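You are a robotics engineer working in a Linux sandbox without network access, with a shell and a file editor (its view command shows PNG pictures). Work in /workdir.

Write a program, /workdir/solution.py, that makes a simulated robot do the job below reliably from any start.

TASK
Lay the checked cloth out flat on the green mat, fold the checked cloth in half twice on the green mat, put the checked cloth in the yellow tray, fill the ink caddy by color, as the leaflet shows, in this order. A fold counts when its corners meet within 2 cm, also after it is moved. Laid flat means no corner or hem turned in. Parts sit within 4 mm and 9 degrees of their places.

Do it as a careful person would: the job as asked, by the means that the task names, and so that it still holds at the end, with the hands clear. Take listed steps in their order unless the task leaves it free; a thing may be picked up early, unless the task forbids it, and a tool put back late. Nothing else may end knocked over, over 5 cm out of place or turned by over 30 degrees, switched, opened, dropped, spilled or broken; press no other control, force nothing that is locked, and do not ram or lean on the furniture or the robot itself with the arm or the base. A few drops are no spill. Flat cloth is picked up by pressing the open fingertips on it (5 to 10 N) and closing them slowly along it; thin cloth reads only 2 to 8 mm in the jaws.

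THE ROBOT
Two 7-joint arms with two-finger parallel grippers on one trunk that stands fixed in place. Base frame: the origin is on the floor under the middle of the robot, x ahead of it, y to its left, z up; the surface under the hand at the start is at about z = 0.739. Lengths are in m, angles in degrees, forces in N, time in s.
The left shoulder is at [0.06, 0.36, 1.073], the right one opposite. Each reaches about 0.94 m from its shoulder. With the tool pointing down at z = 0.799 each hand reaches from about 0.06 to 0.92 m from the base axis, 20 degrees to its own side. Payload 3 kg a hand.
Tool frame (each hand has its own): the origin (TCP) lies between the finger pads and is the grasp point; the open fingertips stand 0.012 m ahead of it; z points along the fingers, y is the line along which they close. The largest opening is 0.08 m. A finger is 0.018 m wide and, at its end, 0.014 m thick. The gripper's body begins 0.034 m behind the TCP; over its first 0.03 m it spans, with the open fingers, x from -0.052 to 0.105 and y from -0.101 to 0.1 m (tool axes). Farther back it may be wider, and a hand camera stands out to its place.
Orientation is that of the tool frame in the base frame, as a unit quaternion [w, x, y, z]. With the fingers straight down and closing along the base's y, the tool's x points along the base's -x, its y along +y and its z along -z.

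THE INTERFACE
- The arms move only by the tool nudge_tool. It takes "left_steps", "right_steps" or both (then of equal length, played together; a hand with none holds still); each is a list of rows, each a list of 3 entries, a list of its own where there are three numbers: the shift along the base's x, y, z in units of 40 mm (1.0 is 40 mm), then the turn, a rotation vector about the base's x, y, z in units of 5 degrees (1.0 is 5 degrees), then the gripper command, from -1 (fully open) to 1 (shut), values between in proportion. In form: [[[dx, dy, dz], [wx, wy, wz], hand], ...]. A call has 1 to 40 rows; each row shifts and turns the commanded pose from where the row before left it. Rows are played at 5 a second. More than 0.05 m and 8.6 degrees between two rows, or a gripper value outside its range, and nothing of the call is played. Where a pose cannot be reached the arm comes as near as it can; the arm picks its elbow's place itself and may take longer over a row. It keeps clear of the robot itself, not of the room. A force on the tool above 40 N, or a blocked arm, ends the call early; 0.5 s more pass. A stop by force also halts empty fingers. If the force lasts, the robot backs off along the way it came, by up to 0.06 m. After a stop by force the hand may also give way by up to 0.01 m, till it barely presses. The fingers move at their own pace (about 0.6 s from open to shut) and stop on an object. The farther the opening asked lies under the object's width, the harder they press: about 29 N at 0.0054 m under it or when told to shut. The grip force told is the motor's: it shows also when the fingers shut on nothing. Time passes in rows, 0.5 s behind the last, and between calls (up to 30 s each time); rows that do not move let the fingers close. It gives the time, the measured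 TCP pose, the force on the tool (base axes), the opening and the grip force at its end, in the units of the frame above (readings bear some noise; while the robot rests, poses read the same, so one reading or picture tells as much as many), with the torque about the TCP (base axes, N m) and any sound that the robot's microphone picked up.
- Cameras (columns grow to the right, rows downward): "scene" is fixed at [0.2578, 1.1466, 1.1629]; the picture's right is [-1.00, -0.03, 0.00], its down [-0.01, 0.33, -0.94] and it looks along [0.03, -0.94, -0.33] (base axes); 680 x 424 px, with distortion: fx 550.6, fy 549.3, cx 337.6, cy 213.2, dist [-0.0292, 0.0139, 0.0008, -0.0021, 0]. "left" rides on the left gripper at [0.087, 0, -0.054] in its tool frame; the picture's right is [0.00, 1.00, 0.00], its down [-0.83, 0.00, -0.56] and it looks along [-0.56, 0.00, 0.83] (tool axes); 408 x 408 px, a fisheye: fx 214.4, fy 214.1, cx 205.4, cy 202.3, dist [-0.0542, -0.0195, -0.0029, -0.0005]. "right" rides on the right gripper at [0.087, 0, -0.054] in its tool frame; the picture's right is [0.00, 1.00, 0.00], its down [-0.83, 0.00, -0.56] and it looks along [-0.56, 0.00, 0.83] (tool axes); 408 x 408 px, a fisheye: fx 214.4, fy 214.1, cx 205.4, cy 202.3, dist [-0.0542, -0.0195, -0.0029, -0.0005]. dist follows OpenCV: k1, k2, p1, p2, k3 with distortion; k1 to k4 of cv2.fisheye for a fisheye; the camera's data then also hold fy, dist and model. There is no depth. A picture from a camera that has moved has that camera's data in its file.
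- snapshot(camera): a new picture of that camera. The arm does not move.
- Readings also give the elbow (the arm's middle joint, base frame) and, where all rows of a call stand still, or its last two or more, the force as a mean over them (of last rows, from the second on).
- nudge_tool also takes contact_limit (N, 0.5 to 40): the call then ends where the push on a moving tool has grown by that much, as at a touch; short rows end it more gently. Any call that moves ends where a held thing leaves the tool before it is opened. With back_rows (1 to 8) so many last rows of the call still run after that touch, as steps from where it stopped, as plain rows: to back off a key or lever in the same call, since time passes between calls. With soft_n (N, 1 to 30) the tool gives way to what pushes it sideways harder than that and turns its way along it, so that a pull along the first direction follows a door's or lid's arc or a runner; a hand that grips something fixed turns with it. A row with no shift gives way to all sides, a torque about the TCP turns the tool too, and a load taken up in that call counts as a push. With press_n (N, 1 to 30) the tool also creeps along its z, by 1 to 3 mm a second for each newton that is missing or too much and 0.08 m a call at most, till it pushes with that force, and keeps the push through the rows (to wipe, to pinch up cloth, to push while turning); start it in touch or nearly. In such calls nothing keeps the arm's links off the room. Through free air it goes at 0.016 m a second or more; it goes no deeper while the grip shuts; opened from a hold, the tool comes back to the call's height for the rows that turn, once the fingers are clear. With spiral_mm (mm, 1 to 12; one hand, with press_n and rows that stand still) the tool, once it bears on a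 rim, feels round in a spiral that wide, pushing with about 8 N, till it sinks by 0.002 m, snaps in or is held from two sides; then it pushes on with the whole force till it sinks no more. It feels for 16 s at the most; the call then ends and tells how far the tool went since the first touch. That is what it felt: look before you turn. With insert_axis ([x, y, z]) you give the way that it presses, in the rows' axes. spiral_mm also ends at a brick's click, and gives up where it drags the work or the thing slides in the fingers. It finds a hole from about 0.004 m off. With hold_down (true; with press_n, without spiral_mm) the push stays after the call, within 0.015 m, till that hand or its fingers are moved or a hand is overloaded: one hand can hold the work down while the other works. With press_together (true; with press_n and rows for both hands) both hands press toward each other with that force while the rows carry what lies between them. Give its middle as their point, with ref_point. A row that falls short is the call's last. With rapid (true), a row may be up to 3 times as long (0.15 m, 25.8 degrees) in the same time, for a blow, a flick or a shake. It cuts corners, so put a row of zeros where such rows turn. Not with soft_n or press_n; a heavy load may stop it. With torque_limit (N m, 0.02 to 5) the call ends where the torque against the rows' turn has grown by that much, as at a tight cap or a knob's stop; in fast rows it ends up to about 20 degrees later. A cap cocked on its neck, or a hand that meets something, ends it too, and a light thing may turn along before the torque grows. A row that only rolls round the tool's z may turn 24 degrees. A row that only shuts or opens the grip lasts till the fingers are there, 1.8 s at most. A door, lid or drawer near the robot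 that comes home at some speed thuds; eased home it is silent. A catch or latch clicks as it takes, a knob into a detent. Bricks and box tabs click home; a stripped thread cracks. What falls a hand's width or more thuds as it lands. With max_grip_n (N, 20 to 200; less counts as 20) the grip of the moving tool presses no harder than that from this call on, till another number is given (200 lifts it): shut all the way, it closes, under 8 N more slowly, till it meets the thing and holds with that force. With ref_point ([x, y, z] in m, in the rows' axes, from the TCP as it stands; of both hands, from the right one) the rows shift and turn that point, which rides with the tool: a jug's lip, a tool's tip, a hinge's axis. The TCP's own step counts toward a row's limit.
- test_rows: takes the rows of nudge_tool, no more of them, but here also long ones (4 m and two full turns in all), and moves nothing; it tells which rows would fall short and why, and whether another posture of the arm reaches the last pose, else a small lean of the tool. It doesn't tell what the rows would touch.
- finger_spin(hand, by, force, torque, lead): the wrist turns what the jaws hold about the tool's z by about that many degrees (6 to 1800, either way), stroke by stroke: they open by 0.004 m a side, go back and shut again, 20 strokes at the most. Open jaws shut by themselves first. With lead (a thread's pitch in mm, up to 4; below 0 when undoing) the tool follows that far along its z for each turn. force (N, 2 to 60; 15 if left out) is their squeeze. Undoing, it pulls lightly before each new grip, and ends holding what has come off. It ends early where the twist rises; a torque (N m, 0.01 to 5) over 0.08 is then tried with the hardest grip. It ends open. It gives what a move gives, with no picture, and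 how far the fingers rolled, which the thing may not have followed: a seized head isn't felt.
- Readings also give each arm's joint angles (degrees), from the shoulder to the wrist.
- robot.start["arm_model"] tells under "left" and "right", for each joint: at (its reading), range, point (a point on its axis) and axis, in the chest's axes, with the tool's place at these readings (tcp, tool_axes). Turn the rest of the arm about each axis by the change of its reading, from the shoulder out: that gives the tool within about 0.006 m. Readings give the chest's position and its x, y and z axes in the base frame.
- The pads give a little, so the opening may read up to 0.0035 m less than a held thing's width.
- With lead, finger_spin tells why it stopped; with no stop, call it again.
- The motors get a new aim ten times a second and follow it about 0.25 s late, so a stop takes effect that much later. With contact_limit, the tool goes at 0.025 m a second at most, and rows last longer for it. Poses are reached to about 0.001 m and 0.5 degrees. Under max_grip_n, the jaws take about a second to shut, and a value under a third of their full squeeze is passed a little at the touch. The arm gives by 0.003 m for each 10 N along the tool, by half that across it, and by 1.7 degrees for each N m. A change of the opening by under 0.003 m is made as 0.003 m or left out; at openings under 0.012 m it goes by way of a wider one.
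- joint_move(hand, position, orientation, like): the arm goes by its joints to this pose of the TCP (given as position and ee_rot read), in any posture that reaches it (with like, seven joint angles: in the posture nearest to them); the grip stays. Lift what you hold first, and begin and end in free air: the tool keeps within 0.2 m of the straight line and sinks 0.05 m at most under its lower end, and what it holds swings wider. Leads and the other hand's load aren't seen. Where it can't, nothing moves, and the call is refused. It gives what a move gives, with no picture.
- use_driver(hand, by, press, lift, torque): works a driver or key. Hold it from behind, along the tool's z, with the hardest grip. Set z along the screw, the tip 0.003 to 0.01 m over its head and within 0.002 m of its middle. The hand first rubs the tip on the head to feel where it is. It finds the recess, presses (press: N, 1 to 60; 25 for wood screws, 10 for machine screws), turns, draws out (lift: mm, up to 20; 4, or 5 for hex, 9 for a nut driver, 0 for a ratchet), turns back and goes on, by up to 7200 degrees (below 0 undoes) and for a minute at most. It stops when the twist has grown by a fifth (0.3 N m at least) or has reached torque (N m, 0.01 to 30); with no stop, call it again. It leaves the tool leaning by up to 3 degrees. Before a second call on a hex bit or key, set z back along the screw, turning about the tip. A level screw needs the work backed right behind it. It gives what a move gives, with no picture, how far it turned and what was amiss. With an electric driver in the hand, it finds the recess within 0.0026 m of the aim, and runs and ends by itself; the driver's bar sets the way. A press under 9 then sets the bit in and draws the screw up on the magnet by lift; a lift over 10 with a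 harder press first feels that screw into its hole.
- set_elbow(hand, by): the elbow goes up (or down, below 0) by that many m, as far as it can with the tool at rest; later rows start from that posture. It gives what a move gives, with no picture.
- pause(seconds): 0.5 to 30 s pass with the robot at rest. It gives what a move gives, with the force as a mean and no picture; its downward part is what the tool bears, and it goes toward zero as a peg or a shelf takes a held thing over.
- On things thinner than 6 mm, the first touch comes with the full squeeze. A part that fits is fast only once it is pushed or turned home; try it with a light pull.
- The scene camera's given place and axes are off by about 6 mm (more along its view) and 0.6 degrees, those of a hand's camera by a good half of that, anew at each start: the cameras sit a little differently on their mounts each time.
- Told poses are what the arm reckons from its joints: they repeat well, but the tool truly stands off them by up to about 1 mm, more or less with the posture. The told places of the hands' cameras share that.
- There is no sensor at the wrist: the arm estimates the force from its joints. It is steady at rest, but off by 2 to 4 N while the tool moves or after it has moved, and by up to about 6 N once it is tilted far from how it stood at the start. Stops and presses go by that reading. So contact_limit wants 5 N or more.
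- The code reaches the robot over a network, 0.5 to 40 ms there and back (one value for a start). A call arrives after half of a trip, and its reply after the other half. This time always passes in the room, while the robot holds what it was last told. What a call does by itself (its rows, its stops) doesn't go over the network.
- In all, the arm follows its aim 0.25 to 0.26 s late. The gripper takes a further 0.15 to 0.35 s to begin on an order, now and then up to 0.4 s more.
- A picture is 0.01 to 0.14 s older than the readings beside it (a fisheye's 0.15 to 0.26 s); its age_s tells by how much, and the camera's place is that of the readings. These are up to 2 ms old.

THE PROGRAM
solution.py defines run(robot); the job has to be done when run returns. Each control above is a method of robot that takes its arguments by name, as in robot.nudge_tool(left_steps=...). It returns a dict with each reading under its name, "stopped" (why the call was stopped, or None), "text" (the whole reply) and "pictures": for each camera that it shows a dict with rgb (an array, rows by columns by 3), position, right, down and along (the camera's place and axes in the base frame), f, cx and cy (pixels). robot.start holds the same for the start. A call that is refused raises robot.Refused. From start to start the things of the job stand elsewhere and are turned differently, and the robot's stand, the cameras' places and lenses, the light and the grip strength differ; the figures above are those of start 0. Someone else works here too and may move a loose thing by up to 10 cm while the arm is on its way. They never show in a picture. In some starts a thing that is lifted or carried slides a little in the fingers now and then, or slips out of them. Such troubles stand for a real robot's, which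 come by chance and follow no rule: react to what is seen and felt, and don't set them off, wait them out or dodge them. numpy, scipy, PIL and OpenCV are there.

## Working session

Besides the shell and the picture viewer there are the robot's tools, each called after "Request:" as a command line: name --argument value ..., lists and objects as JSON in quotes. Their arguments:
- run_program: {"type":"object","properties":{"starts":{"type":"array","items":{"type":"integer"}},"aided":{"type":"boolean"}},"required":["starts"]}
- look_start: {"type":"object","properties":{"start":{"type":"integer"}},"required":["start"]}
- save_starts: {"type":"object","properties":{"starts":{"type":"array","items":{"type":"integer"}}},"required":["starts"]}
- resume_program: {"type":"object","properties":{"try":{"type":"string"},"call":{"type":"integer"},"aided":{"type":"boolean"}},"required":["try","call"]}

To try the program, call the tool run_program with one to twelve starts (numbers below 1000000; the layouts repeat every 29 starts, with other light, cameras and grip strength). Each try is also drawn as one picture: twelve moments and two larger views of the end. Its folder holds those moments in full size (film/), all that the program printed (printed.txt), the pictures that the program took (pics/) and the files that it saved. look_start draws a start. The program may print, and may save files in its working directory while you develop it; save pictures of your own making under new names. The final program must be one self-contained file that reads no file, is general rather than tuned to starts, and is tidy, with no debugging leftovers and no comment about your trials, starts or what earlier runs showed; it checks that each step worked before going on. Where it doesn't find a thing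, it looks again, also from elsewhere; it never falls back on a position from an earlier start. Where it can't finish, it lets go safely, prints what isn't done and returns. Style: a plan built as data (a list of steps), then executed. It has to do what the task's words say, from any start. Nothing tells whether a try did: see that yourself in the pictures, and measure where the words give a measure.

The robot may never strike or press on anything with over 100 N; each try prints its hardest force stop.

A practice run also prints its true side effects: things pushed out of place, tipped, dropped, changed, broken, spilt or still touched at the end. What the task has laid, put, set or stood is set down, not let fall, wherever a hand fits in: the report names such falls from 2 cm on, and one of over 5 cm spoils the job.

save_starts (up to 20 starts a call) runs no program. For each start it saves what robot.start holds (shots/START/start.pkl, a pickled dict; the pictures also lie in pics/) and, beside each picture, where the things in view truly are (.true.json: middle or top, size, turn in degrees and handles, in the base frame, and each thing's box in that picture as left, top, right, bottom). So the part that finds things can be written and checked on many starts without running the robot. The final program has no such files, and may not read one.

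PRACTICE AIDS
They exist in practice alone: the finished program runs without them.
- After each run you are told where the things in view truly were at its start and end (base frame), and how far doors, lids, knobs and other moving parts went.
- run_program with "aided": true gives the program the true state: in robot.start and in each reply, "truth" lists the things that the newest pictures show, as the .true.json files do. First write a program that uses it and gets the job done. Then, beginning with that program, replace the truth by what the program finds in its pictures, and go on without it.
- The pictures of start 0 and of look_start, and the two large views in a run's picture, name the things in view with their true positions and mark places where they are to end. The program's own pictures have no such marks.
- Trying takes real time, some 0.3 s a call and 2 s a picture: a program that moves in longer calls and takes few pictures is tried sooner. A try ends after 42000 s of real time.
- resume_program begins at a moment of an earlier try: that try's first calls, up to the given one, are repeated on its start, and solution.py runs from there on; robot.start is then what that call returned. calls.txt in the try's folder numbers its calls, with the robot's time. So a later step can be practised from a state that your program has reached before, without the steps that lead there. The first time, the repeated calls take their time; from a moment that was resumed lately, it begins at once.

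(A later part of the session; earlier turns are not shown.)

```bash
cd /workdir && cat src/60_cloth.py
```

```text
# ---------------------------------------------------------------- handling the cloth

HOME = np.array([0.0, 0.03])
PLEAT_WIDTH = 0.044
PLEAT_LEAD = {"left": -0.001, "right": 0.002}
OVERHANG = 0.02
CORNER_OVERHANG = 0.027
RELEASE_HEIGHT = 0.027
TRAY_WAY = np.array([(-0.056, 0.012), (-0.04, 0.055), (0.005, 0.12), (0.085, 0.165)])
DIPS = ((30, 0.028), (25, 0.026), (22, 0.023), (19, 0.02), (17, 0.017), (14, 0.013))


@dataclass
class Hold:
    """How a hand takes an end of the folded cloth: turned by yaw and leant against that end's frame."""
    hand: str
    yaw: float
    lean: float

    def pose(self, frame, along, z, tilt, opening=0.0):
        """The fingers swung ahead by tilt, with the lower one's tip at a point of the frame's first axis."""
        ahead, r = at(frame.axes[0], 0), facing(frame.yaw + self.yaw, self.lean)
        swing = turn(np.cross(ahead, UP), tilt)
        offset = ahead * np.sign(tilt) * opening / 2 - r.apply(UP) * FINGERTIP
        return Pose(at(frame.world([along, 0.0]), z) + swing.apply(offset), swing * r)


class Fingers:
    """What the fingers do to cloth: pinch, pat, slide and let go."""
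    HOVER = 0.028

    def __init__(self, table):
        self.table, self.arms = table, table.arms

    def hover(self, poses, opening, clearance=0.09):
        self.table.travel({hand: pose.raised(self.HOVER) for hand, pose in poses.items()}, opening, clearance)

    def land(self, poses):
        for hand in poses:
            self.arms.swing_elbow_out(hand)
        self.arms.move({hand: pose.raised(0.009) for hand, pose in poses.items()}, 0.05)
        for hand, pose in poses.items():
            if not self.arms.touch_down(hand, pose.raised(-0.012)):
                raise Trouble("the fingers met no surface")

    def pinch(self, poses, width):
        """Presses the open fingers on the cloth and closes them along it."""
        self.land(poses)
        for _ in range(4):
            openings = np.linspace(width, 0.0, int(width / 0.0039) + 2).repeat(2)
            if not self.arms.play({hand: [(Pose(self.arms.pose(hand).p, pose.r), opening) for opening in openings]
                                   for hand, pose in poses.items()}, press_n=8):
                break
            width = max(self.arms.opening(hand) for hand in poses)
        self.arms.move({hand: self.arms.pose(hand).raised(0.01) for hand in poses}, 0.05, opening=0.0)

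    def holding(self, hands, layers=1):
        return all(self.arms.opening(hand) >= 0.8 * layers * CLOTH_THICKNESS for hand in hands)

    def carry(self, paths):
        """Takes the held cloth along a list of poses for each hand."""
        while self.arms.play({hand: [(pose, 0.0) for pose in path] for hand, path in paths.items()}):
            hand, path = next(iter(paths.items()))
            reached = int(np.argmin([self.arms.pose(hand).gap(pose)[0] for pose in path]))
            if not self.holding(paths) or reached == len(path) - 1:
                break
            paths = {hand: path[reached + 1:] for hand, path in paths.items()}
        if not self.holding(paths):
            raise Trouble("the cloth slipped from the fingers")

    def draw(self, goals, speed=0.1):
        self.arms.move(goals, speed, within=0.008)
        if not self.holding(goals):
            raise Trouble("the cloth slipped from the fingers")

    def unpleat(self, hand):
        """Lets go with the fingers pressed down, so that they draw the pleat flat."""
        pose = self.arms.pose(hand)
        self.land({hand: on_tips(pose.tip, self.table.mat_z, pose.r)})
        self.arms.play({hand: [(self.arms.pose(hand), opening) for opening in np.arange(0.012, 0.06, 0.005)]}, press_n=3)
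        self.arms.lift([hand], self.HOVER)

    def let_go(self, hands, ahead):
        """Opens the fingers a little, towards the side that the held fold is to fall on."""
        self.arms.play({hand: [(self.arms.pose(hand).shifted(at(ahead, 0) * (opening / 2 - 0.004)), opening)
                               for opening in (0.012, 0.018, 0.024, 0.03)] for hand in hands})
        self.arms.lift(hands, 0.05)

    def pat(self, spots, yaw, layers):
        """Presses the cloth flat at each of the spots."""
        floor, opening = self.table.mat_z, 0.02
        hand, rs = self.table.stance(spots, [yaw])
        self.table.make_room(hand, min(spots, key=lambda xy: SIDE[hand] * xy[1]))
        poses = [on_tips(xy, floor + layers * CLOTH_THICKNESS - 0.001, r) for xy, r in zip(spots, rs)]
        self.hover({hand: poses[0]}, opening)
        track = []
        for last, pose in zip(poses[:1] + poses, poses):
            shares = np.linspace(0, 1, int(np.ceil(np.max(np.divide(last.gap(pose), [0.04, 7])))) + 1)[1:]
            track += [last.towards(pose, share).raised(self.HOVER) for share in shares]
            track += [pose.raised(height) for height in (0.024, 0.014, 0.005, 0.0, 0.0, 0.0, 0.016, self.HOVER)]
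        self.arms.play({hand: [(pose, opening) for pose in track]})

    def slide(self, ways, opening=0.012, force=8, squeeze=0.0):
        """Presses the fingertips on the cloth at the first of their poses, and slides it along through the others.

        A squeeze raises a low wave between the fingers.
        """
        starts = {hand: way[0] for hand, way in ways.items()}
        self.hover(starts, opening)
        self.land(starts)
        for leg in range(1, max(map(len, ways.values()))):
            distance, angle = np.max([way[leg - 1].gap(way[leg]) for way in ways.values()], 0)
            shares = np.r_[0, np.linspace(0, 1, int(max(distance / 0.012, angle / 3, 3)) + 1)]
            sunk = {hand: self.arms.pose(hand).p[2] - way[leg - 1].p[2] for hand, way in ways.items()}
            if self.arms.play({hand: [(way[leg - 1].towards(way[leg], share).raised(sunk[hand]), opening - squeeze)
                                      for share in shares] for hand, way in ways.items()}, press_n=force):
                break
        self.arms.lift(ways, self.HOVER)

    def turn_about(self, start, goal, yaws, force):
        """Slides folded cloth from one frame to another, with the open fingers pressed on its middle."""
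        table, swing = self.table, wrap(goal.yaw - start.yaw)

        def way(hand, yaw):
            r = table.leaning(hand, [start.centre], yaw - swing)
            return [on_tips(start.centre, table.mat_z, r), on_tips(goal.centre, table.mat_z, turn(UP, swing) * r)]

        def ease(option):
            hand, poses = option
            roll = self.arms.twist(hand, poses[1]) - self.arms.twist(hand, poses[0])
            return min(self.arms.reserve(hand, *poses), 0.1) - poses[0].r.apply(UP)[2] - (abs(roll - swing) > 180)

        hand, poses = max(((hand, way(hand, goal.yaw + yaw)) for yaw, hand in product(yaws, HANDS)), key=ease)
        table.make_room(hand, min(start.centre, goal.centre, key=lambda xy: SIDE[hand] * xy[1]))
        self.slide({hand: poses}, 0.07, force)

    def take_overhang(self, hold, end, depth, layers):
        """Reaches under the end that stands out over the table's edge, turns it up and takes it that deep by its faces.

        Gives how much of the cloth stands in the jaws: the more, the lower they dipped and the thicker it reads.
        """
        table, arms, hand = self.table, self.arms, hold.hand
        edge = table.edge - table.mat.local(end.centre)[0]
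        table.make_room(hand, end.centre)
        table.travel({hand: hold.pose(end, -0.006, table.z + 0.05, 20, FULL_OPENING)}, FULL_OPENING)
        for tilt, dip in DIPS:
            way = [hold.pose(end, along, table.z + height, tilt, FULL_OPENING) for along, height in (
                (-0.006, 0.02), (-0.006, -dip), (min(dip * np.tan(np.radians(tilt)) - 0.002, edge - 0.004), -dip),
                (edge - 0.004, 0.002), (depth, 0.012))]
            if arms.can_reach(hand, [pose.raised(-0.005) for pose in way]):
                break
        for pose in way:
            arms.move({hand: pose}, 0.05)
        arms.play({hand: [(hold.pose(end, depth, table.z + 0.012, tilt, opening), opening)
                          for opening in np.r_[np.linspace(0.07, 0, 8), 0, 0, 0]]})
        if not self.holding([hand], layers):
            raise Trouble("the fingers did not catch all layers of the cloth")
        return dip + np.interp(arms.opening(hand) / (layers * CLOTH_THICKNESS), (1.1, 1.35), (0.006, 0.0135))

    def put_down(self, hand):
        """Brings the cloth that a hand holds down on the mat: the higher it hangs, the farther from the table's edge."""
        table, pose = self.table, self.arms.pose(hand)
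        height = pose.p[2] - table.mat_z
        spot = table.mat.world(np.clip(table.mat.local(pose.p), [min(height - 0.23, 0.0), -0.1], 0.1))
        table.make_room(hand, spot)
        for level in (height, min(height, 0.03)):
            self.arms.move({hand: self.arms.within_reach(hand, Pose(at(spot, table.mat_z + level), pose.r))}, 0.08, within=0.02)

    def release(self):
        """Lays down whatever cloth the fingers hold, and lifts them clear."""
        arms = self.arms
        shut = sorted((hand for hand in HANDS if not arms.asked_opening[hand]), key=arms.opening)
        for hand in shut:
            if hand == shut[-1] and self.holding([hand]):
                self.put_down(hand)
            arms.set_opening([hand], FULL_OPENING)
        for hand in HANDS:
            if arms.pose(hand).p[2] < self.table.z + 0.1:
                arms.lift([hand], 0.1)
```

```bash
cd /workdir && cat src/66_steps.py && cat src/90_plan.py
```

```text
class Cloth:
    """The steps of the job that concern the cloth."""
    SPOTS = ((-0.07, 0.34), (-0.05, 0.0), (-0.07, 0.55), (-0.07, -0.25))
    TRAY_SPOTS = ((0.15, 0.34), (0.05, 0.42), (0.22, 0.48), (0.1, 0.2))

    def __init__(self, table):
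        self.table, self.arms, self.fingers = table, table.arms, Fingers(table)
        self.middle = self.folded = self.tray = None
        self.laundry_edge = -np.inf
        self.creased = self.tucked = False

    def look(self, spots, height=0.22, thickness=0.002, hand=None):
        hand = hand or self.table.nearer_hand(np.mean(spots, 0))
        return Sight(self.table, [self.table.look_at(hand, xy, height, self.table.mat.yaw) for xy in spots], thickness)

    def find(self):
        """Looks for the loose cloth where it should be or is likely to be, until it is seen from right above."""
        mat = self.table.mat
        for spot in ([] if self.middle is None else [self.middle]) + list(mat.world(self.SPOTS)):
            with suppress(Trouble):
                for _ in range(3):
                    sight = self.look([spot + 0.02 * mat.axes[0]], 0.3)
                    self.middle = sight.middle
                    if np.linalg.norm(sight.middle - spot) < 0.07:
                        return sight
                    spot = sight.middle
        raise Trouble("the cloth is not to be seen")

    def look_at_mat(self):
        return self.look(self.table.mat.world(HOME + [[-0.04, 0.0], [0.06, 0.0]]), 0.27)

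    def lies_on_mat(self, sight, size, slack, corner_gap):
        """Whether the cloth lies on the mat as a full rectangle of about that size."""
        return (np.abs(np.sort(sight.rect.size) - size).max() < slack and sight.corner_gaps().max() < corner_gap
                and self.table.mat.inset(sight.outline).min() > 0)

    def is_flat(self):
        """Cloth that has been crumpled keeps its creases, and lies a little smaller for them."""
        sight, shrinkage = self.look_at_mat(), 0.007 * self.creased
        self.tucked = self.creased and sight.area < 0.88 * CLOTH_SIDE ** 2
        return self.lies_on_mat(sight, CLOTH_SIDE - shrinkage, 0.01 + shrinkage, 0.015)

    def is_halved(self):
        return self.lies_on_mat(self.look_at_folded(), [CLOTH_SIDE / 2, CLOTH_SIDE - 0.007], 0.011, 0.0095)

    def is_quartered(self):
        return self.lies_on_mat(self.look_at_folded(), CLOTH_SIDE / 2, 0.014, 0.019)

    def is_stowed(self):
        self.find_tray()
        sight = self.look([self.tray.centre], 0.22, 0.008)
        return self.tray.inset(sight.outline).min() > -0.01 and sight.rect.size.max() < CLOTH_SIDE / 2 + 0.03

    def look_at_folded(self):
        """Finds the folded cloth anew. Its frame runs along the first fold and has that on its left."""
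        spots = [[-0.1, 0.0], [0.1, 0.0]] if self.folded.size[0] > 0.2 else [[0.0, 0.0]]
        sight = self.look(self.folded.world(spots), 0.22, 0.005)
        self.folded = sight.rect.seen_along(self.folded.yaw)
        return sight

    def push_over_step(self, sight):
        """Pushes the spread cloth's leading hem onto the mat. The hem climbs the mat's edge only if it meets it aslant."""
        table, mat = self.table, self.table.mat
        near, far = sight.corners()[2:]
        hem = Rect(far, sight.rect.size, angle_of(far - near))
        yaw = hem.yaw if mat.inset(far) > 0.003 else mat.yaw + 14
        frames = [hem, Rect(far, hem.size, yaw), Rect(far - mat.axes[1] * (0.028 - mat.inset(far)), hem.size, yaw)]
        short_of_mat = max(0.043 + 0.18 * np.sin(np.radians(yaw - mat.yaw)), 0.08)
        spots = [frame.world([-0.13, short_of_mat]) for frame in frames]
        hand, rs = table.stance(spots, [hem.yaw + 90])
        table.make_room(hand, spots[-1])
        self.fingers.slide({hand: [on_tips(xy, table.z, turn(UP, frame.yaw - hem.yaw) * r)
                                   for xy, frame, r in zip(spots, frames, rs)]}, 0.07, squeeze=0.005)

    def draw_onto_mat(self, sight):
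        """Slides the spread cloth by its leading corner past the tray and onto the mat, as far as one hand reaches."""
        table, mat, hem = self.table, self.table.mat, sight.far_hem()
        inward = np.array([-0.016, 0.007])
        start = mat.local(sight.corners()[3] + inward @ hem.axes)
        goal = HOME + inward + np.array([0.5, -0.5]) * CLOTH_SIDE - [0.06, 0.0]
        bend = np.array([min(start[0], goal[0] - 0.05), min(start[1], goal[1] + 0.03)])
        spots = mat.world([*np.linspace(start, bend, 4), goal])
        skews = max(wrap(hem.yaw - mat.yaw), 0) * np.array([1.0, 0.7, 0.4, 0.1, 0.1])
        for count in range(len(spots), 1, -1):
            hand, rs = table.stance(spots[:count], [mat.yaw + 90])
            if all(r.apply(UP)[2] < -0.98 for r in rs):
                break
        table.make_room(hand, min(spots[:count], key=lambda xy: SIDE[hand] * xy[1]))
        self.fingers.slide({hand: [on_tips(xy, table.mat_z, turn(UP, skew) * r) for xy, skew, r in zip(spots, skews, rs)]})
        self.middle = spots[count - 1] + np.array([-0.12, 0.15]) @ mat.axes

    def square_up(self, sight):
        """Draws the spread cloth taut and to its place on the mat by its two far corners."""
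        table, mat, hem = self.table, self.table.mat, sight.far_hem()
        ways = {}
        for hand, corner in zip(HANDS, sight.corners()[[0, 3]]):
            inward = np.array([-0.025, -0.03 * SIDE[hand]])
            start = corner + inward @ hem.axes
            goal = mat.world(HOME + inward + np.array([1, SIDE[hand]]) * (CLOTH_SIDE / 2 + 0.002))
            _, (r, _) = table.stance([goal, start], [mat.yaw - SIDE[hand] * yaw for yaw in (35, 60, 90)], [hand])
            ways[hand] = [on_tips(start, table.mat_z, turn(UP, hem.yaw - mat.yaw) * r), on_tips(goal, table.mat_z, r)]
        table.travel({hand: way[0].shifted([0, 0.05 * SIDE[hand], 0.12]) for hand, way in ways.items()})
        self.fingers.slide(ways)

    def pull_taut(self, sense):
        """Slides two opposite corners of the spread cloth out to their places, which unrolls one that is turned over."""
        table, mat, sight, ways = self.table, self.table.mat, self.look_at_mat(), {}
        for hand in HANDS:
            outward = SIDE[hand] * np.array([sense, 1])
            gap, nearest = cKDTree(sight.outline).query(sight.rect.world(outward * sight.rect.size / 2))
            tip = sight.outline[nearest]
            spots = [tip + np.clip(gap, 0.018, 0.07) * sight.inward(tip), mat.world(HOME + outward * (CLOTH_SIDE / 2 - 0.01))]
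            _, (r, _) = table.stance(spots, [mat.yaw + angle_of(outward) + swing for swing in (0, 40, -40)], [hand])
            ways[hand] = [on_tips(xy, table.mat_z, table.leaning(hand, spots, Pose(tip, r).yaw)) for xy in spots]
        table.travel({hand: way[0].shifted([0, 0.02 * SIDE[hand], 0.12]) for hand, way in ways.items()})
        self.fingers.slide(ways, 0.004)

    def check_free(self, sight):
        """Raises Trouble where the laundry that the cloth leant on has come along with it."""
        if len(sight.at_laundry):
            edge = self.table.mat.local(sight.at_laundry)[:, 1].max()
            self.laundry_edge = max(edge, self.laundry_edge)
            if edge < self.laundry_edge - 0.05:
                raise Trouble("the cloth is caught in the laundry")

    def bring_onto_mat(self):
        mat = self.table.mat
        for _ in range(6):
            sight = self.find()
            self.check_free(sight)
            corner = sight.corners()[3]
            if self.tucked or sight.area < 0.5 * CLOTH_SIDE ** 2:
                self.middle, self.creased = mat.world(HOME), True
                return Spreader(self.fingers).spread(sight)
            if mat.inset(corner) < 0.012:
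                self.push_over_step(sight)
            elif mat.local(corner)[1] > HOME[1] - CLOTH_SIDE / 2 + 0.02:
                self.draw_onto_mat(sight)
            else:
                return
        raise Trouble("the cloth does not come onto the mat")

    def lay_flat(self):
        self.bring_onto_mat()
        if self.creased:
            for sense in (1, -1) * 2:
                self.pull_taut(sense)
        self.square_up(self.look_at_mat())

    def fold_once(self):
        """Lifts the cloth by its middle line, so that the halves hang together, and lays it down trailing."""
        table, fingers, mat = self.table, self.fingers, self.table.mat
        piece = self.look_at_mat().rect
        lane = Rect(mat.world(HOME + [np.clip(0.565 - mat.centre[0], -0.015, 0.065), 0.0]), MAT_SIZE, mat.yaw)
        self.folded = Rect(lane.world([-0.03, 0.0]), np.array([1.0, 0.5]) * CLOTH_SIDE, lane.yaw + 90)
        aside = {hand: 0.086 * SIDE[hand] for hand in HANDS}
        upright = {hand: table.leaning(hand, lane.world([[x, aside[hand]] for x in (-0.1, 0.1)]),
                                       lane.yaw - 90 * SIDE[hand], 10.0) for hand in HANDS}

        def pose(hand, frame, along, height):
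            return on_tips(frame.world([along, aside[hand]]), table.mat_z + height,
                           turn(UP, frame.yaw - lane.yaw) * upright[hand])

        table.travel({hand: pose(hand, piece, 0, 0.13).shifted([0, 0.06 * SIDE[hand], 0]) for hand in HANDS}, PLEAT_WIDTH)
        halfway = {hand: Sight(table, [self.arms.picture(hand)]).halfway(piece, aside[hand]) for hand in HANDS}
        grips = {hand: pose(hand, piece, halfway[hand] + PLEAT_LEAD[hand], 0) for hand in HANDS}
        fingers.hover(grips, PLEAT_WIDTH)
        fingers.pinch(grips, PLEAT_WIDTH)
        fingers.draw({hand: pose(hand, piece, 0.02, 0.08) for hand in HANDS})
        fingers.draw({hand: pose(hand, lane, 0.11, 0.16) for hand in HANDS})
        fingers.carry({hand: [pose(hand, lane, along, np.interp(along, [-0.08, 0.04, 0.12], [0.008, 0.115, 0.138]))
                              for along in np.linspace(0.1, -0.1, 23)] for hand in HANDS})
        fingers.let_go(HANDS, -lane.axes[0])
        fingers.pat(lane.world([[-0.108, y] for y in np.linspace(0.12, -0.12, 4)]), lane.yaw, 2)

    def choose_hold(self, goals):
        """The easiest way to take an end at the table's edge: the hold, the lane to take it in and the tilt at its goals.

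        Goals gives, for a hold and the end's frame, the poses to be reached under each tilt, the best tilt first.
        """
        table, options = self.table, []
        for hand, yaw, lean, lane in product(HANDS, (90, -90), (0, -12), np.linspace(-0.09, 0.09, 7)):
            hold, end = Hold(hand, yaw, lean), table.mat.shifted([table.edge - OVERHANG, lane])
            takes = [hold.pose(end, 0.0, table.z + height, 30, FULL_OPENING) for height in (-0.03, 0.1)]
            for rank, (tilt, poses) in enumerate(goals(hold, end).items()):
                reserve = self.arms.reserve(hand, *takes, *poses)
                strain = (200 * max(0.015 - reserve, 0) - 3 * min(reserve, 0.04) + 0.5 * rank - 0.04 * lean
                          + 2 * abs(lane) + abs(self.arms.twist(hand, takes[0])) / 2000
                          + (yaw > 0 and lane < -0.06))
                options.append((strain, hold, lane, tilt))
        return min(options, key=lambda option: option[0])[1:]

    def over_edge(self, sight, end, overhang, lane, yaws):
        """Slides the cloth so that a frame on its end stands out over the table's edge; gives that frame as it then is."""
        table = self.table
        outline, middle, swing = end.local(sight.outline), end.local(sight.middle), self.folded.yaw - end.yaw
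        goal = table.mat.shifted([table.edge - overhang, lane])
        for force in (5, 7, 9):
            self.fingers.turn_about(end.shifted(middle), goal.shifted(middle), yaws, force)
            self.folded = Rect(goal.world(middle), self.folded.size, goal.yaw + swing)
            sight = self.look([goal.world(middle + [0.02, 0.0])], 0.24, 0.004)
            end = sight.follow(goal.shifted(middle), goal.world(outline[outline[:, 0] > 0.05])).shifted(-middle)
            if abs(goal.local(end.centre)[0]) < 0.005 and abs(wrap(end.yaw - goal.yaw)) < 5:
                return end
        raise Trouble("the cloth does not slide to the table's edge")

    def fold_again(self):
        """Turns the strip's right end to the table's edge, takes it there and lays it on the other end."""
        table, fingers, aside = self.table, self.fingers, -0.005
        z = table.mat_z + RELEASE_HEIGHT
        hold, lane, tilt = self.choose_hold(lambda hold, end: {
            tilt: [hold.pose(end, CLOTH_SIDE + 0.02, z, tilt, 0.04)] for tilt in (-34, -26, -18, -10, -2)})
        sight = self.look_at_folded()
        hind, length = sight.extent(self.folded, aside)[0], np.ptp(sight.extent(self.folded, -0.055))
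        end = self.over_edge(sight, self.folded.shifted([hind, aside]), OVERHANG, lane, (90, -90))
        bite = fingers.take_overhang(hold, end, OVERHANG + 0.001, 2)
        hand, goal = hold.hand, end.shifted([length - bite, -0.002])
        start, laid = self.arms.pose(hand), hold.pose(goal, 0.0, z, tilt)
        fingers.carry({hand: [start.towards(laid, share).raised(0.09 * np.sin(np.pi * share))
                              for share in np.sin(np.linspace(0.1, np.pi / 2, 28)) ** 2]})
        self.arms.play({hand: [(hold.pose(goal, opening, z, tilt, opening), opening)
                               for opening in np.linspace(0.012, 0.06, 11).repeat(2)]})
        self.arms.lift([hand], 0.05)
        self.folded = Rect(end.world([0.75 * CLOTH_SIDE, -aside]), np.full(2, CLOTH_SIDE / 2), end.yaw)

    def find_tray(self):
        """Looks for the tray where it was last or is likely to be, and then once more from right above it."""
        table = self.table
        for spot in ([self.tray.centre] if self.tray else []) + list(table.mat.world(self.TRAY_SPOTS)):
            hand = table.nearer_hand(spot)
            tray = tray_in(table, table.look_at(hand, spot, 0.24 if self.tray else 0.3, table.mat.yaw))
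            if tray and (not self.tray or np.linalg.norm(tray.centre - spot) > 0.02):
                tray = tray_in(table, table.look_at(hand, tray.centre, 0.22, table.mat.yaw))
            if tray:
                self.tray = tray.seen_along(table.mat.yaw)
                return
        raise Trouble("the tray is not to be seen")

    def into_tray(self, hold):
        """The way along the tray's diagonal on which the hanging packet comes to lie in it."""
        diagonal = Rect(self.tray.centre, self.tray.size, self.tray.yaw + 45)
        return [hold.pose(diagonal, along, self.table.z + TRAY_FLOOR + np.interp(along, *TRAY_WAY.T),
                          np.interp(along, [-0.06, -0.02], [20, 40]))
                for along in np.linspace(TRAY_WAY[-1, 0], TRAY_WAY[0, 0], 18)]

    def stow(self):
        """Turns the packet's loose corners to the table's edge, takes them there and lays the packet trailing into the tray."""
        table, fingers, arms = self.table, self.fingers, self.arms
        floor = table.z + TRAY_FLOOR
        self.find_tray()
        hold, lane, tilt = self.choose_hold(lambda hold, end: {20: self.into_tray(hold)[::17]})
        sight = self.look_at_folded()
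        corner = Rect(self.folded.corners()[3], self.folded.size, self.folded.yaw + 135)
        end = self.over_edge(sight, corner, CORNER_OVERHANG, lane, (90, -90, 0, 180))
        fingers.take_overhang(hold, end, CORNER_OVERHANG + 0.006, 4)
        hand = hold.hand
        for along, height in ((0.03, 0.07), (0.06, 0.14), (0.13, 0.22)):
            fingers.draw({hand: hold.pose(end, along, floor + height, 40)})
        for _ in range(3):
            fingers.draw({hand: self.into_tray(hold)[0].raised(0.06)})
            tray = tray_in(table, arms.picture(hand))
            if not tray or np.linalg.norm(tray.centre - self.tray.centre) < 0.015:
                break
            self.tray = tray.seen_along(self.tray.yaw)
        fingers.draw({hand: self.into_tray(hold)[0]})
        fingers.carry({hand: self.into_tray(hold)})
        diagonal = Rect(self.tray.centre, self.tray.size, self.tray.yaw + 45)
        arms.play({hand: [(hold.pose(diagonal, TRAY_WAY[0, 0] - 0.7 * opening, floor + 0.012 + 0.3 * opening, tilt, opening), opening)
                          for opening in np.linspace(0.012, 0.036, 6)]})
        arms.lift([hand], 0.05)



# ---------------------------------------------------------------- the plan

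@dataclass
class Step:
    """A step of the job: what it is to bring about, how it is done and checked, and how the hands let go if it fails."""
    goal: str
    act: Callable
    holds: Callable
    attempts: int
    let_go: Callable = lambda: None
    spoils_last: bool = False


def make_plan(robot):
    table = Table(Arms(robot))
    cloth, filler = Cloth(table), Filler(table)
    release = cloth.fingers.release
    return [
        Step("find the mat and the table's edge", table.survey, lambda: table.edge is not None, 3),
        Step("lay the cloth out flat on the mat", cloth.lay_flat, cloth.is_flat, 4, release),
        Step("fold the cloth in half", cloth.fold_once, cloth.is_halved, 5, release, spoils_last=True),
        Step("fold the cloth in half again", cloth.fold_again, cloth.is_quartered, 4, release, spoils_last=True),
        Step("put the cloth in the tray", cloth.stow, cloth.is_stowed, 3, release, spoils_last=True),
        Step("fill the ink caddy by colour", filler.fill, filler.caddy.is_filled, 14, filler.release),
        Step("take the hands clear", table.withdraw, table.hands_clear, 2),
    ]


def execute(plan, troubles):
    """Does the steps in order; after a failure it goes on from the last result that still holds. Gives the steps left."""
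    def attempt(action):
        try:
            return action()
        except troubles as trouble:
            print(f"Trouble: {trouble}")

    done = 0
    while done < len(plan) and plan[done].attempts:
        step = plan[done]
        step.attempts -= 1
        attempt(step.act)
        attempt(step.let_go)
        if attempt(step.holds):
            print(f"Done: {step.goal}")
            done += 1
        else:
            while plan[done].spoils_last and not attempt(plan[done - 1].holds):
                done -= 1
    return plan[done:]


def run(robot):
    *job, retreat = make_plan(robot)
    troubles = (Trouble, robot.Refused)
    for step in execute(job, troubles) + execute([retreat], troubles):
        print(f"Not done: {step.goal}")
```

```bash
cd /workdir && cat src/00_head.py src/30_arms.py src/40_table.py
```

```text
"""Lay out, fold twice and stow the checked cloth, then fill the ink caddy by colour.

Lengths are in metres and angles in degrees, in the robot's base frame.
"""
from collections.abc import Callable
from contextlib import suppress
from dataclasses import dataclass, replace
from functools import cache
from itertools import product

import cv2
import numpy as np
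from scipy import ndimage
from scipy.optimize import least_squares, minimize
from scipy.spatial import cKDTree
from scipy.spatial.transform import Rotation

HANDS = ("left", "right")
OTHER = {"left": "right", "right": "left"}
SIDE = {"left": 1.0, "right": -1.0}
UP = np.array([0.0, 0.0, 1.0])
ROUGH_TABLE_Z = 0.739
FULL_OPENING = 0.08
FINGERTIP = 0.013
FINGER_WIDTH = 0.018
FINGER_THICKNESS = 0.014
CAMERA = np.array([0.087, 0.0, -0.054])
BODY_CORNERS = np.array(list(product((-0.052, 0.105), (-0.101, 0.101), (-0.034, -0.1))))


class Trouble(Exception):
    """Something did not go as it should."""


# ---------------------------------------------------------------- arms

class Arms:
    """Moves the two hands by absolute poses and openings, and takes their cameras' pictures."""
    ROW_TIME = 0.2
    WRIST_BACK, WRIST_ASIDE = 0.207, 0.088
    STRETCH_RANGE = (0.235, 0.712)

    def __init__(self, robot):
        self.robot = robot
        self.state = robot.start
        chest = np.array(robot.start["chest position"])
        self.shoulder = {h: chest + [0.06, 0.36 * SIDE[h], 0.0] for h in HANDS}
        self.asked_opening = {h: FULL_OPENING for h in HANDS}
        self.mount = {h: np.zeros(6) for h in HANDS}

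    def pose(self, hand):
        w, x, y, z = self.state[hand + "_ee_rot"]
        return Pose(np.array(self.state[hand + "_position"]), Rotation.from_quat([x, y, z, w]))

    def opening(self, hand):
        return self.state[hand + "_opening"]

    def picture(self, hand):
        data = self.robot.snapshot(camera=hand)["pictures"][hand]
        return Picture(data, self.pose(hand), self.opening(hand), self.mount[hand])

    def bearing(self, hand, xy):
        return angle_of(np.asarray(xy)[:2] - self.shoulder[hand][:2])

    def twist(self, hand, pose):
        """How far the wrist is rolled from the middle of its range."""
        return wrap(pose.yaw - self.bearing(hand, pose.p) + 45 * SIDE[hand])

    def reserve(self, hand, *poses):
        """How much reach is left at the worst of the poses; below 0 where one is out of reach."""
        least = np.inf
        for pose in poses:
            x, y, z = pose.r.inv().apply(self.shoulder[hand] - pose.p)
            stretch = np.hypot(np.hypot(x, y) - self.WRIST_ASIDE, z + self.WRIST_BACK)
            least = min(least, stretch - self.STRETCH_RANGE[0], self.STRETCH_RANGE[1] - stretch,
                        (152 - abs(self.twist(hand, pose))) * 0.004)
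        return least

    def within_reach(self, hand, pose, reserve=0.02):
        """The pose, shifted along the line from the shoulder as little as it takes to reach it."""
        outward = at(heading(self.bearing(hand, pose.p)), 0)
        options = (pose.shifted(outward * shift) for shift in sorted(np.arange(-100, 60) * 0.005, key=abs))
        return next((option for option in options if self.reserve(hand, option) >= reserve), pose)

    @staticmethod
    def row(last, pose, opening):
        return [((pose.p - last.p) / 0.04).tolist(), ((pose.r * last.r.inv()).as_rotvec(degrees=True) / 5).tolist(),
                float(np.clip(1 - 2 * opening / FULL_OPENING, -1, 1))]

    def can_reach(self, hand, poses):
        """Whether the robot says that the hand gets through all the poses."""
        rows = [self.row(last, pose, self.asked_opening[hand]) for last, pose in zip([self.pose(hand)] + poses, poses)]
        return "fall short" not in self.robot.test_rows(**{hand + "_steps": rows})["text"]

    def play(self, tracks, **options):
        """Plays a list of (pose, opening) for each hand, a row for each entry. Tells why it stopped, if it did."""
        rows = {}
        for hand, track in tracks.items():
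            before = [self.pose(hand)] + [pose for pose, _ in track]
            rows[hand] = [self.row(last, *entry) for last, entry in zip(before, track)]
            self.asked_opening[hand] = track[-1][1]
        for first in range(0, max(map(len, rows.values())), 40):
            steps = {hand + "_steps": rows[hand][first:first + 40] for hand in rows}
            self.state = self.robot.nudge_tool(**steps, **options)
            if self.state["stopped"]:
                break
        return self.state["stopped"]

    def between(self, hand, start, goal, share):
        """A pose on the way to the goal, with the wrist rolling the way round that its range allows."""
        roll = (self.twist(hand, goal) - self.twist(hand, start)
                + wrap(self.bearing(hand, goal.p) - self.bearing(hand, start.p)))
        if abs(wrap(goal.yaw - start.yaw)) < 20:
            roll = wrap(goal.yaw - start.yaw)
        pose = start.towards(Pose(goal.p, turn(UP, -roll) * goal.r), share)
        return Pose(pose.p, turn(UP, roll * share) * pose.r)

    def glide(self, goals, speed=0.2, opening=None, **options):
        """One straight move of each given hand, easing off at the end. Tells why it stopped, if it did."""
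        starts = {hand: self.pose(hand) for hand in goals}
        rows = 1.0
        for hand, goal in goals.items():
            distance, angle = starts[hand].gap(self.between(hand, starts[hand], goal, 0.1))
            rows = max(rows, 10 * distance / (speed * self.ROW_TIME), 10 * angle / 7.5)
        pace = np.ones(int(np.ceil(rows)))
        if speed > 0.06 and rows > 1:
            pace = np.r_[0.5, pace[1:], 0.45, 0.15]
        shares = np.cumsum(pace) / pace.sum()
        return self.play({hand: [(self.between(hand, starts[hand], goal, share),
                                  self.asked_opening[hand] if opening is None else opening) for share in shares]
                          for hand, goal in goals.items()}, **options)

    def move(self, goals, speed=0.2, opening=None, within=0.004):
        """Brings each given hand to its goal, or raises Trouble."""
        for _ in range(3):
            stopped = self.glide(goals, speed, opening)
            gaps = np.array([self.pose(hand).gap(goal) for hand, goal in goals.items()]).max(0)
            if gaps[0] <= within and gaps[1] <= 0.5 + 400 * within:
                return
            if stopped and "force" in stopped:
                raise Trouble("a hand met something on its way")
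        if gaps[0] > within + 0.006 or gaps[1] > 5:
            raise Trouble("a hand cannot reach its goal")

    def lift(self, hands, height, speed=0.15):
        self.move({hand: self.pose(hand).raised(height) for hand in hands}, speed, within=0.01)

    def set_opening(self, hands, opening, **options):
        return self.play({hand: [(self.pose(hand), opening)] for hand in hands}, **options)

    def swing_elbow_out(self, hand):
        """Close to the shoulder, the arm presses steadily only with its elbow low."""
        above = self.state[hand + "_elbow"][2] - self.shoulder[hand][2]
        if np.linalg.norm((self.pose(hand).p - self.shoulder[hand])[:2]) < 0.42 and above > 0.18:
            self.state = self.robot.set_elbow(hand=hand, by=0.16 - above)

    def is_wound_up(self, hand, way):
        """Whether a joint would come near the end of its range on the way."""
        start, angles = self.pose(hand), self.state[hand + "_joint angles"]
        if abs(angles[0] + wrap(self.bearing(hand, way[-1].p) - self.bearing(hand, start.p))) > 160:
            return True
        return angles[5] < 5 and not self.can_reach(hand, [
            self.between(hand, last, pose, share) for last, pose in zip([start] + way, way) for share in (0.33, 0.67, 1.0)])

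    def unwind(self, hand, pose):
        """Brings the hand to the pose by the arm's joints, with the elbow up over the shoulder."""
        self.state = self.robot.joint_move(hand=hand, position=pose.p.tolist(), like=[0, 0, 0, 130, 0, 55, 0],
                                           orientation=np.roll(pose.r.as_quat(), 1).tolist())

    def touch_down(self, hand, goal, force=5.0, speed=0.015):
        """Goes slowly towards the goal until the hand meets something; tells whether it did."""
        return bool(self.glide({hand: goal}, speed, contact_limit=force))


# ---------------------------------------------------------------- colours

def greenness(rgb):
    red, green, blue = np.moveaxis(rgb, -1, 0)
    return np.where(green > 0.95 * blue, (green - red) / (green + red + 12), 0.0)


def redness(rgb):
    red, green, blue = np.moveaxis(rgb, -1, 0)
    return (red - green - np.maximum(green - blue, 0)) / (red + green + 12)


def yellowness(rgb):
    red, green, blue = np.moveaxis(rgb, -1, 0)
    return (np.minimum(red, green) - blue - 0.5 * np.abs(red - green)) / (green + blue + 12)


def blueness(rgb):
    red, green, blue = np.moveaxis(rgb, -1, 0)
    return np.where(blue > green, (blue - red) / (blue + red + 12), 0.0)


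def without_cast(rgb, bare_table):
    """The colours rescaled so that the bare table, which covers much of the given mask, is grey."""
    samples = rgb[bare_table]
    if len(samples) < 30:
        return rgb
    paleness = samples.min(1)
    pale = samples[paleness >= np.percentile(paleness, 60)]
    unclipped = pale[pale.max(1) < 250]
    white = np.median(unclipped if len(unclipped) > 0.2 * len(pale) else pale, 0) + 1
    return rgb * (white.mean() / white)


# ---------------------------------------------------------------- table and mat

MAT_SIZE = np.array([0.37, 0.41])
MAT_THICKNESS = 0.002
LEAFLET_SLOPE = 1.7


def rough_mat(pictures):
    """The mat's place from its green, or None where too little of it shows."""
    grid = Grid(Rect(np.array([0.62, 0.0]), np.array([1.0, 2.0]), 0.0), 0.005)
    green, other = np.zeros(grid.shape, bool), np.zeros(grid.shape, bool)
    for picture in pictures:
        rgb, seen = picture.colours(at(grid.xy, ROUGH_TABLE_Z))
        green |= seen & (greenness(rgb) > 0.15)
        other |= seen & ~grid.closed(redness(rgb) > 0.2, 0.02)
    patches = grid.patches(grid.opened(green, 0.01), 0.4 * MAT_SIZE.prod())
    if not patches:
        return None
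    votes = cv2.GaussianBlur(np.where(patches[0], 1.0, -1.0 * other), (0, 0), 1.0)
    spots = Grid(Rect(np.zeros(2), MAT_SIZE, 0.0), 0.005).xy
    box = Rect.around(grid.xy[patches[0]]).seen_along(0)

    def placed(v):
        return Rect(box.centre + v[:2] / 100, MAT_SIZE, box.yaw + v[2])

    return placed(minimize(lambda v: -grid.read(votes, placed(v).world(spots)).mean(), np.zeros(3),
                           method="Nelder-Mead", options={"initial_simplex": np.vstack([np.zeros(3), np.eye(3)])}).x)


def mat_edge_pixels(picture):
    """Where the mat's green meets the bare table, to a fraction of a pixel."""
    rgb = cv2.GaussianBlur(picture.rgb, (0, 0), 0.8)
    green = ndimage.binary_opening(greenness(rgb) > 0.13, iterations=2)
    spoilt = ndimage.binary_dilation((redness(rgb) > 0.2) | (picture.clear == 0), iterations=7)
    rim = np.argwhere(green & ~ndimage.binary_erosion(green) & ~spoilt)
    outward = -np.stack(np.gradient(ndimage.gaussian_filter(green * 1.0, 2.5)), -1)[tuple(rim.T)]
    outward /= np.maximum(np.linalg.norm(outward, axis=1, keepdims=True), 1e-9)
    steps = np.linspace(-3.5, 4.5, 17)
    profile = ndimage.map_coordinates(rgb[..., 0], (rim + steps[:, None, None] * outward).T, order=1)
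    dark, light = profile[:, :1], profile[:, -1:]
    rise = np.clip((profile - dark) / np.maximum(light - dark, 1), 0, 1)
    edge = rim + outward * (steps[-1] + 0.25 - 0.5 * rise.sum(1, keepdims=True))
    return edge[light[:, 0] > 1.8 * dark[:, 0], ::-1]


class Table:
    """Knows where the mat lies and how high, and brings the hands and their cameras about over it."""

    def __init__(self, arms):
        self.arms = arms
        self.mat = self.edge = None
        self.mat_z = ROUGH_TABLE_Z + MAT_THICKNESS

    @property
    def z(self):
        return self.mat_z - MAT_THICKNESS

    def shortfall(self, hand, spots, r):
        """How much reach the hand lacks to work at all the spots with this orientation."""
        poses = [on_tips(xy, self.mat_z + height, r) for xy in spots for height in (0.0, 0.1)]
        return max(0.018 - self.arms.reserve(hand, *poses), 0.0)

    def leaning(self, hand, spots, yaw, lean=0.0):
        """The orientation along yaw, as near to the given lean as lets the hand work at all the spots."""
        leans = sorted(range(-40, 23, 2), key=lambda other: abs(other - lean))
        return min((facing(yaw, other) for other in leans), key=lambda r: self.shortfall(hand, spots, r))

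    def stance(self, spots, yaws, hands=HANDS):
        """The hand that suits work at the spots best, and its orientation at each: along one of the yaws or against it."""
        def strain(option):
            hand, rs = option
            twist = max(abs(self.arms.twist(hand, on_tips(xy, self.z, r))) for xy, r in zip(spots, rs))
            distance = np.linalg.norm(np.mean(spots, 0) - self.arms.shoulder[hand][:2])
            return (max(200 * self.shortfall(hand, [xy], r) + 8 * (1 + r.apply(UP)[2]) for xy, r in zip(spots, rs))
                    + (twist / 150) ** 2 + abs(distance - 0.5))

        return min(((hand, [self.leaning(hand, [xy], yaw + flip) for xy in spots])
                    for hand, yaw, flip in product(hands, yaws, (0, 180))), key=strain)

    def rest_pose(self, hand, clear_of):
        """A place for an idle hand, up and well to its own side of the given point."""
        aside = np.clip(SIDE[hand] * clear_of[1] + 0.42, 0.30, 0.85)
        xy = np.array([0.38, SIDE[hand] * aside])
        return Pose(at(xy, self.z + 0.27), facing(self.arms.bearing(hand, xy)))

    def make_room(self, hand, xy):
        """Takes the other hand out of the way of work at xy, unless it holds something."""
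        other = OTHER[hand]
        now, rest = self.arms.pose(other), self.rest_pose(other, xy)
        if self.arms.asked_opening[other] and SIDE[other] * (rest.p[1] - now.p[1]) > 0.07:
            self.travel({other: rest})

    def withdraw(self):
        self.travel({hand: self.rest_pose(hand, self.mat.centre) for hand in HANDS}, FULL_OPENING, clearance=0.15)

    def hands_clear(self):
        return all(self.arms.pose(hand).p[2] > self.z + 0.15 for hand in HANDS)

    def travel(self, goals, opening=None, clearance=0.11, speed=0.24):
        """Takes hands to their goals, keeping that high over the table on the way."""
        def lifted(pose):
            return pose.raised(max(0.0, self.z + clearance - pose.p[2]))

        arms = self.arms
        if any(arms.pose(hand).p[2] < self.z + clearance - 0.01 for hand in goals):
            arms.move({hand: lifted(arms.pose(hand)) for hand in goals}, speed, within=0.01)
        for hand, goal in goals.items():
            if arms.asked_opening[hand] and arms.is_wound_up(hand, self.way_to(hand, lifted(goal))):
                self.unwind(hand)
            for pose in self.way_to(hand, lifted(goal))[:-1]:
                arms.move({hand: pose}, speed, within=0.02)
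        arms.move({hand: lifted(pose) for hand, pose in goals.items()}, speed, opening, within=0.008)
        if any(pose.p[2] < self.z + clearance for pose in goals.values()):
            arms.move(goals, min(speed, 0.15))

    def unwind(self, hand):
        ahead = Pose(at(self.arms.shoulder[hand][:2] + [0.44, 0.0], self.z + 0.3), facing(0))
        self.make_room(hand, ahead.p)
        self.arms.glide({hand: Pose(ahead.p, self.arms.pose(hand).r)})
        self.arms.unwind(hand, ahead)

    def way_to(self, hand, goal):
        """The poses that lead to the goal. Where the straight way leaves the arm's reach, the hand turns at an easy distance."""
        arms, start = self.arms, self.arms.pose(hand)
        if arms.reserve(hand, *(arms.between(hand, start, goal, share) for share in np.linspace(0.1, 0.9, 9))) >= 0:
            return [goal]
        easy = arms.shoulder[hand][:2] + 0.55 * heading(arms.bearing(hand, (start.p + goal.p) / 2))
        return [Pose(at(easy, max(start.p[2], goal.p[2])), r) for r in (start.r, goal.r)] + [goal]

    def short_of_leaflet(self, pose):
        """The pose, drawn back as far as it takes to keep the gripper off the leaflet, which leans behind the mat."""
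        x, y = self.mat.local(pose.body).T
        excess = (x - MAT_SIZE[0] / 2 - (pose.body[:, 2] - self.z) / LEAFLET_SLOPE).max() + 0.02
        return pose.shifted(at(self.mat.axes[0], 0) * -excess) if excess > 0 and y.min() < 0.19 else pose

    def look_from(self, hand, pose):
        pose = self.arms.within_reach(hand, self.short_of_leaflet(pose))
        self.make_room(hand, pose.p)
        self.travel({hand: pose}, FULL_OPENING if self.arms.asked_opening[hand] else 0.0)
        return self.arms.picture(hand)

    def look_at(self, hand, xy, height, yaw=None, lean=-12.0):
        """A picture of the spot xy from about that height."""
        yaw = self.arms.bearing(hand, xy) if yaw is None else yaw
        eye = at(xy - heading(yaw) * 0.05 * height, self.z + height)
        poses = [Pose(eye - r.apply(CAMERA), r) for r in (facing(yaw, lean + more) for more in (0, 7, 14))]
        return self.look_from(hand, max(poses, key=lambda pose: min(self.arms.reserve(hand, pose), 0.02)))

    def nearer_hand(self, xy):
        return min(HANDS, key=lambda hand: abs(np.linalg.norm(xy - self.arms.shoulder[hand][:2]) - 0.45))

    def find_mat(self):
        arms = self.arms
        pictures = [arms.picture(hand) for hand in HANDS]
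        for aside in (0.22, 0.6, None):
            self.mat = rough_mat(pictures)
            if self.mat is not None:
                return
            if aside is not None:
                self.travel({h: Pose(np.array([0.45, aside * SIDE[h], 1.15]), facing(0)) for h in HANDS})
                pictures += [arms.picture(hand) for hand in HANDS]
        raise Trouble("the green mat is not to be seen")

    def survey(self):
        """Finds the mat, feels its height, and learns from its edges how the cameras sit on the hands."""
        self.find_mat()
        feeler = self.nearer_hand(self.mat.centre)
        views = {}
        for hand in (OTHER[feeler], feeler):
            bearing = self.arms.bearing(hand, self.mat.centre)
            views[hand] = [self.look_at(hand, self.mat.centre, height, bearing + swing * SIDE[hand], lean)
                           for height, swing, lean in ((0.24, 50, -20), (0.32, 0, -10), (0.18, -30, 5),
                                                       (0.22, -100, -15))]
        self.fit_cameras(views, height_felt=False)
        self.feel_mat(feeler, views[feeler])
        self.fit_cameras(views, height_felt=True)
        self.find_edge()

    def find_edge(self):
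        """Finds how far before the mat's middle the table ends."""
        spot = self.mat.world([-MAT_SIZE[0] / 2, 0.0])
        band = Grid(Rect(spot - self.mat.axes[0] * 0.045, np.array([0.08, 0.36]), self.mat.yaw), 0.001)
        rgb, seen = plan_view([self.look_at(self.nearer_hand(spot), spot, 0.22, self.mat.yaw)], band, self.z)
        rise = np.percentile(np.gradient(rgb.min(-1), axis=0) * seen, 65, axis=1)
        self.edge = self.mat.local(band.xy[ndimage.gaussian_filter1d(rise, 1.0).argmax(), 0])[0]

    def feel_mat(self, hand, pictures):
        grid = Grid(self.mat, 0.005)
        rgb, _ = plan_view(pictures, grid, self.mat_z)
        room = ndimage.distance_transform_edt(np.pad(grid.closed(greenness(rgb) > 0.12, 0.005), 1))[1:-1, 1:-1]
        spot = grid.world(np.unravel_index(room.argmax(), room.shape))
        pose = Pose(at(spot, self.mat_z + FINGERTIP), facing(self.arms.pose(hand).yaw))
        self.travel({hand: pose.raised(0.018)}, opening=0.02)
        if not self.arms.touch_down(hand, pose.raised(-0.02)):
            raise Trouble("the mat is not where it was seen")
        self.mat_z = self.arms.pose(hand).p[2] - FINGERTIP
        self.arms.lift([hand], 0.1)

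    def fit_cameras(self, views, height_felt):
        edges = {hand: [mat_edge_pixels(picture) for picture in views[hand]] for hand in HANDS}

        def unpack(v):
            mat = Rect(self.mat.centre + v[:2] * 0.01, MAT_SIZE + v[4] * 0.001, self.mat.yaw + v[2])
            z = self.mat_z + (0.0 if height_felt else v[3] * 0.01)
            return mat, z, dict(zip(HANDS, v[5:].reshape(2, 6) * MOUNT_SPREAD))

        def misses(v):
            mat, z, mounts = unpack(v)
            out = []
            for hand in HANDS:
                for picture, pixels in zip(views[hand], edges[hand]):
                    picture.remount(mounts[hand])
                    points = picture.on_level(pixels, z)
                    pixel_size = ((points - picture.eye) ** 2).sum(1) / (picture.eye[2] - z) / picture.focal[0]
                    out.append(mat.inset(points) / pixel_size)
            return np.concatenate(out)

        v = np.zeros(17)
        for gate, scale in ((15.0, 2.0), (2.0, 0.4)):
            near = np.abs(misses(v)) < gate
            if near.sum() < 600:
                raise Trouble("the mat's edges are not to be made out")
            v = least_squares(lambda v: np.r_[misses(v)[near], 0.3 * v], v, loss="soft_l1", f_scale=scale).x
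        self.mat, self.mat_z, self.arms.mount = unpack(v)
```

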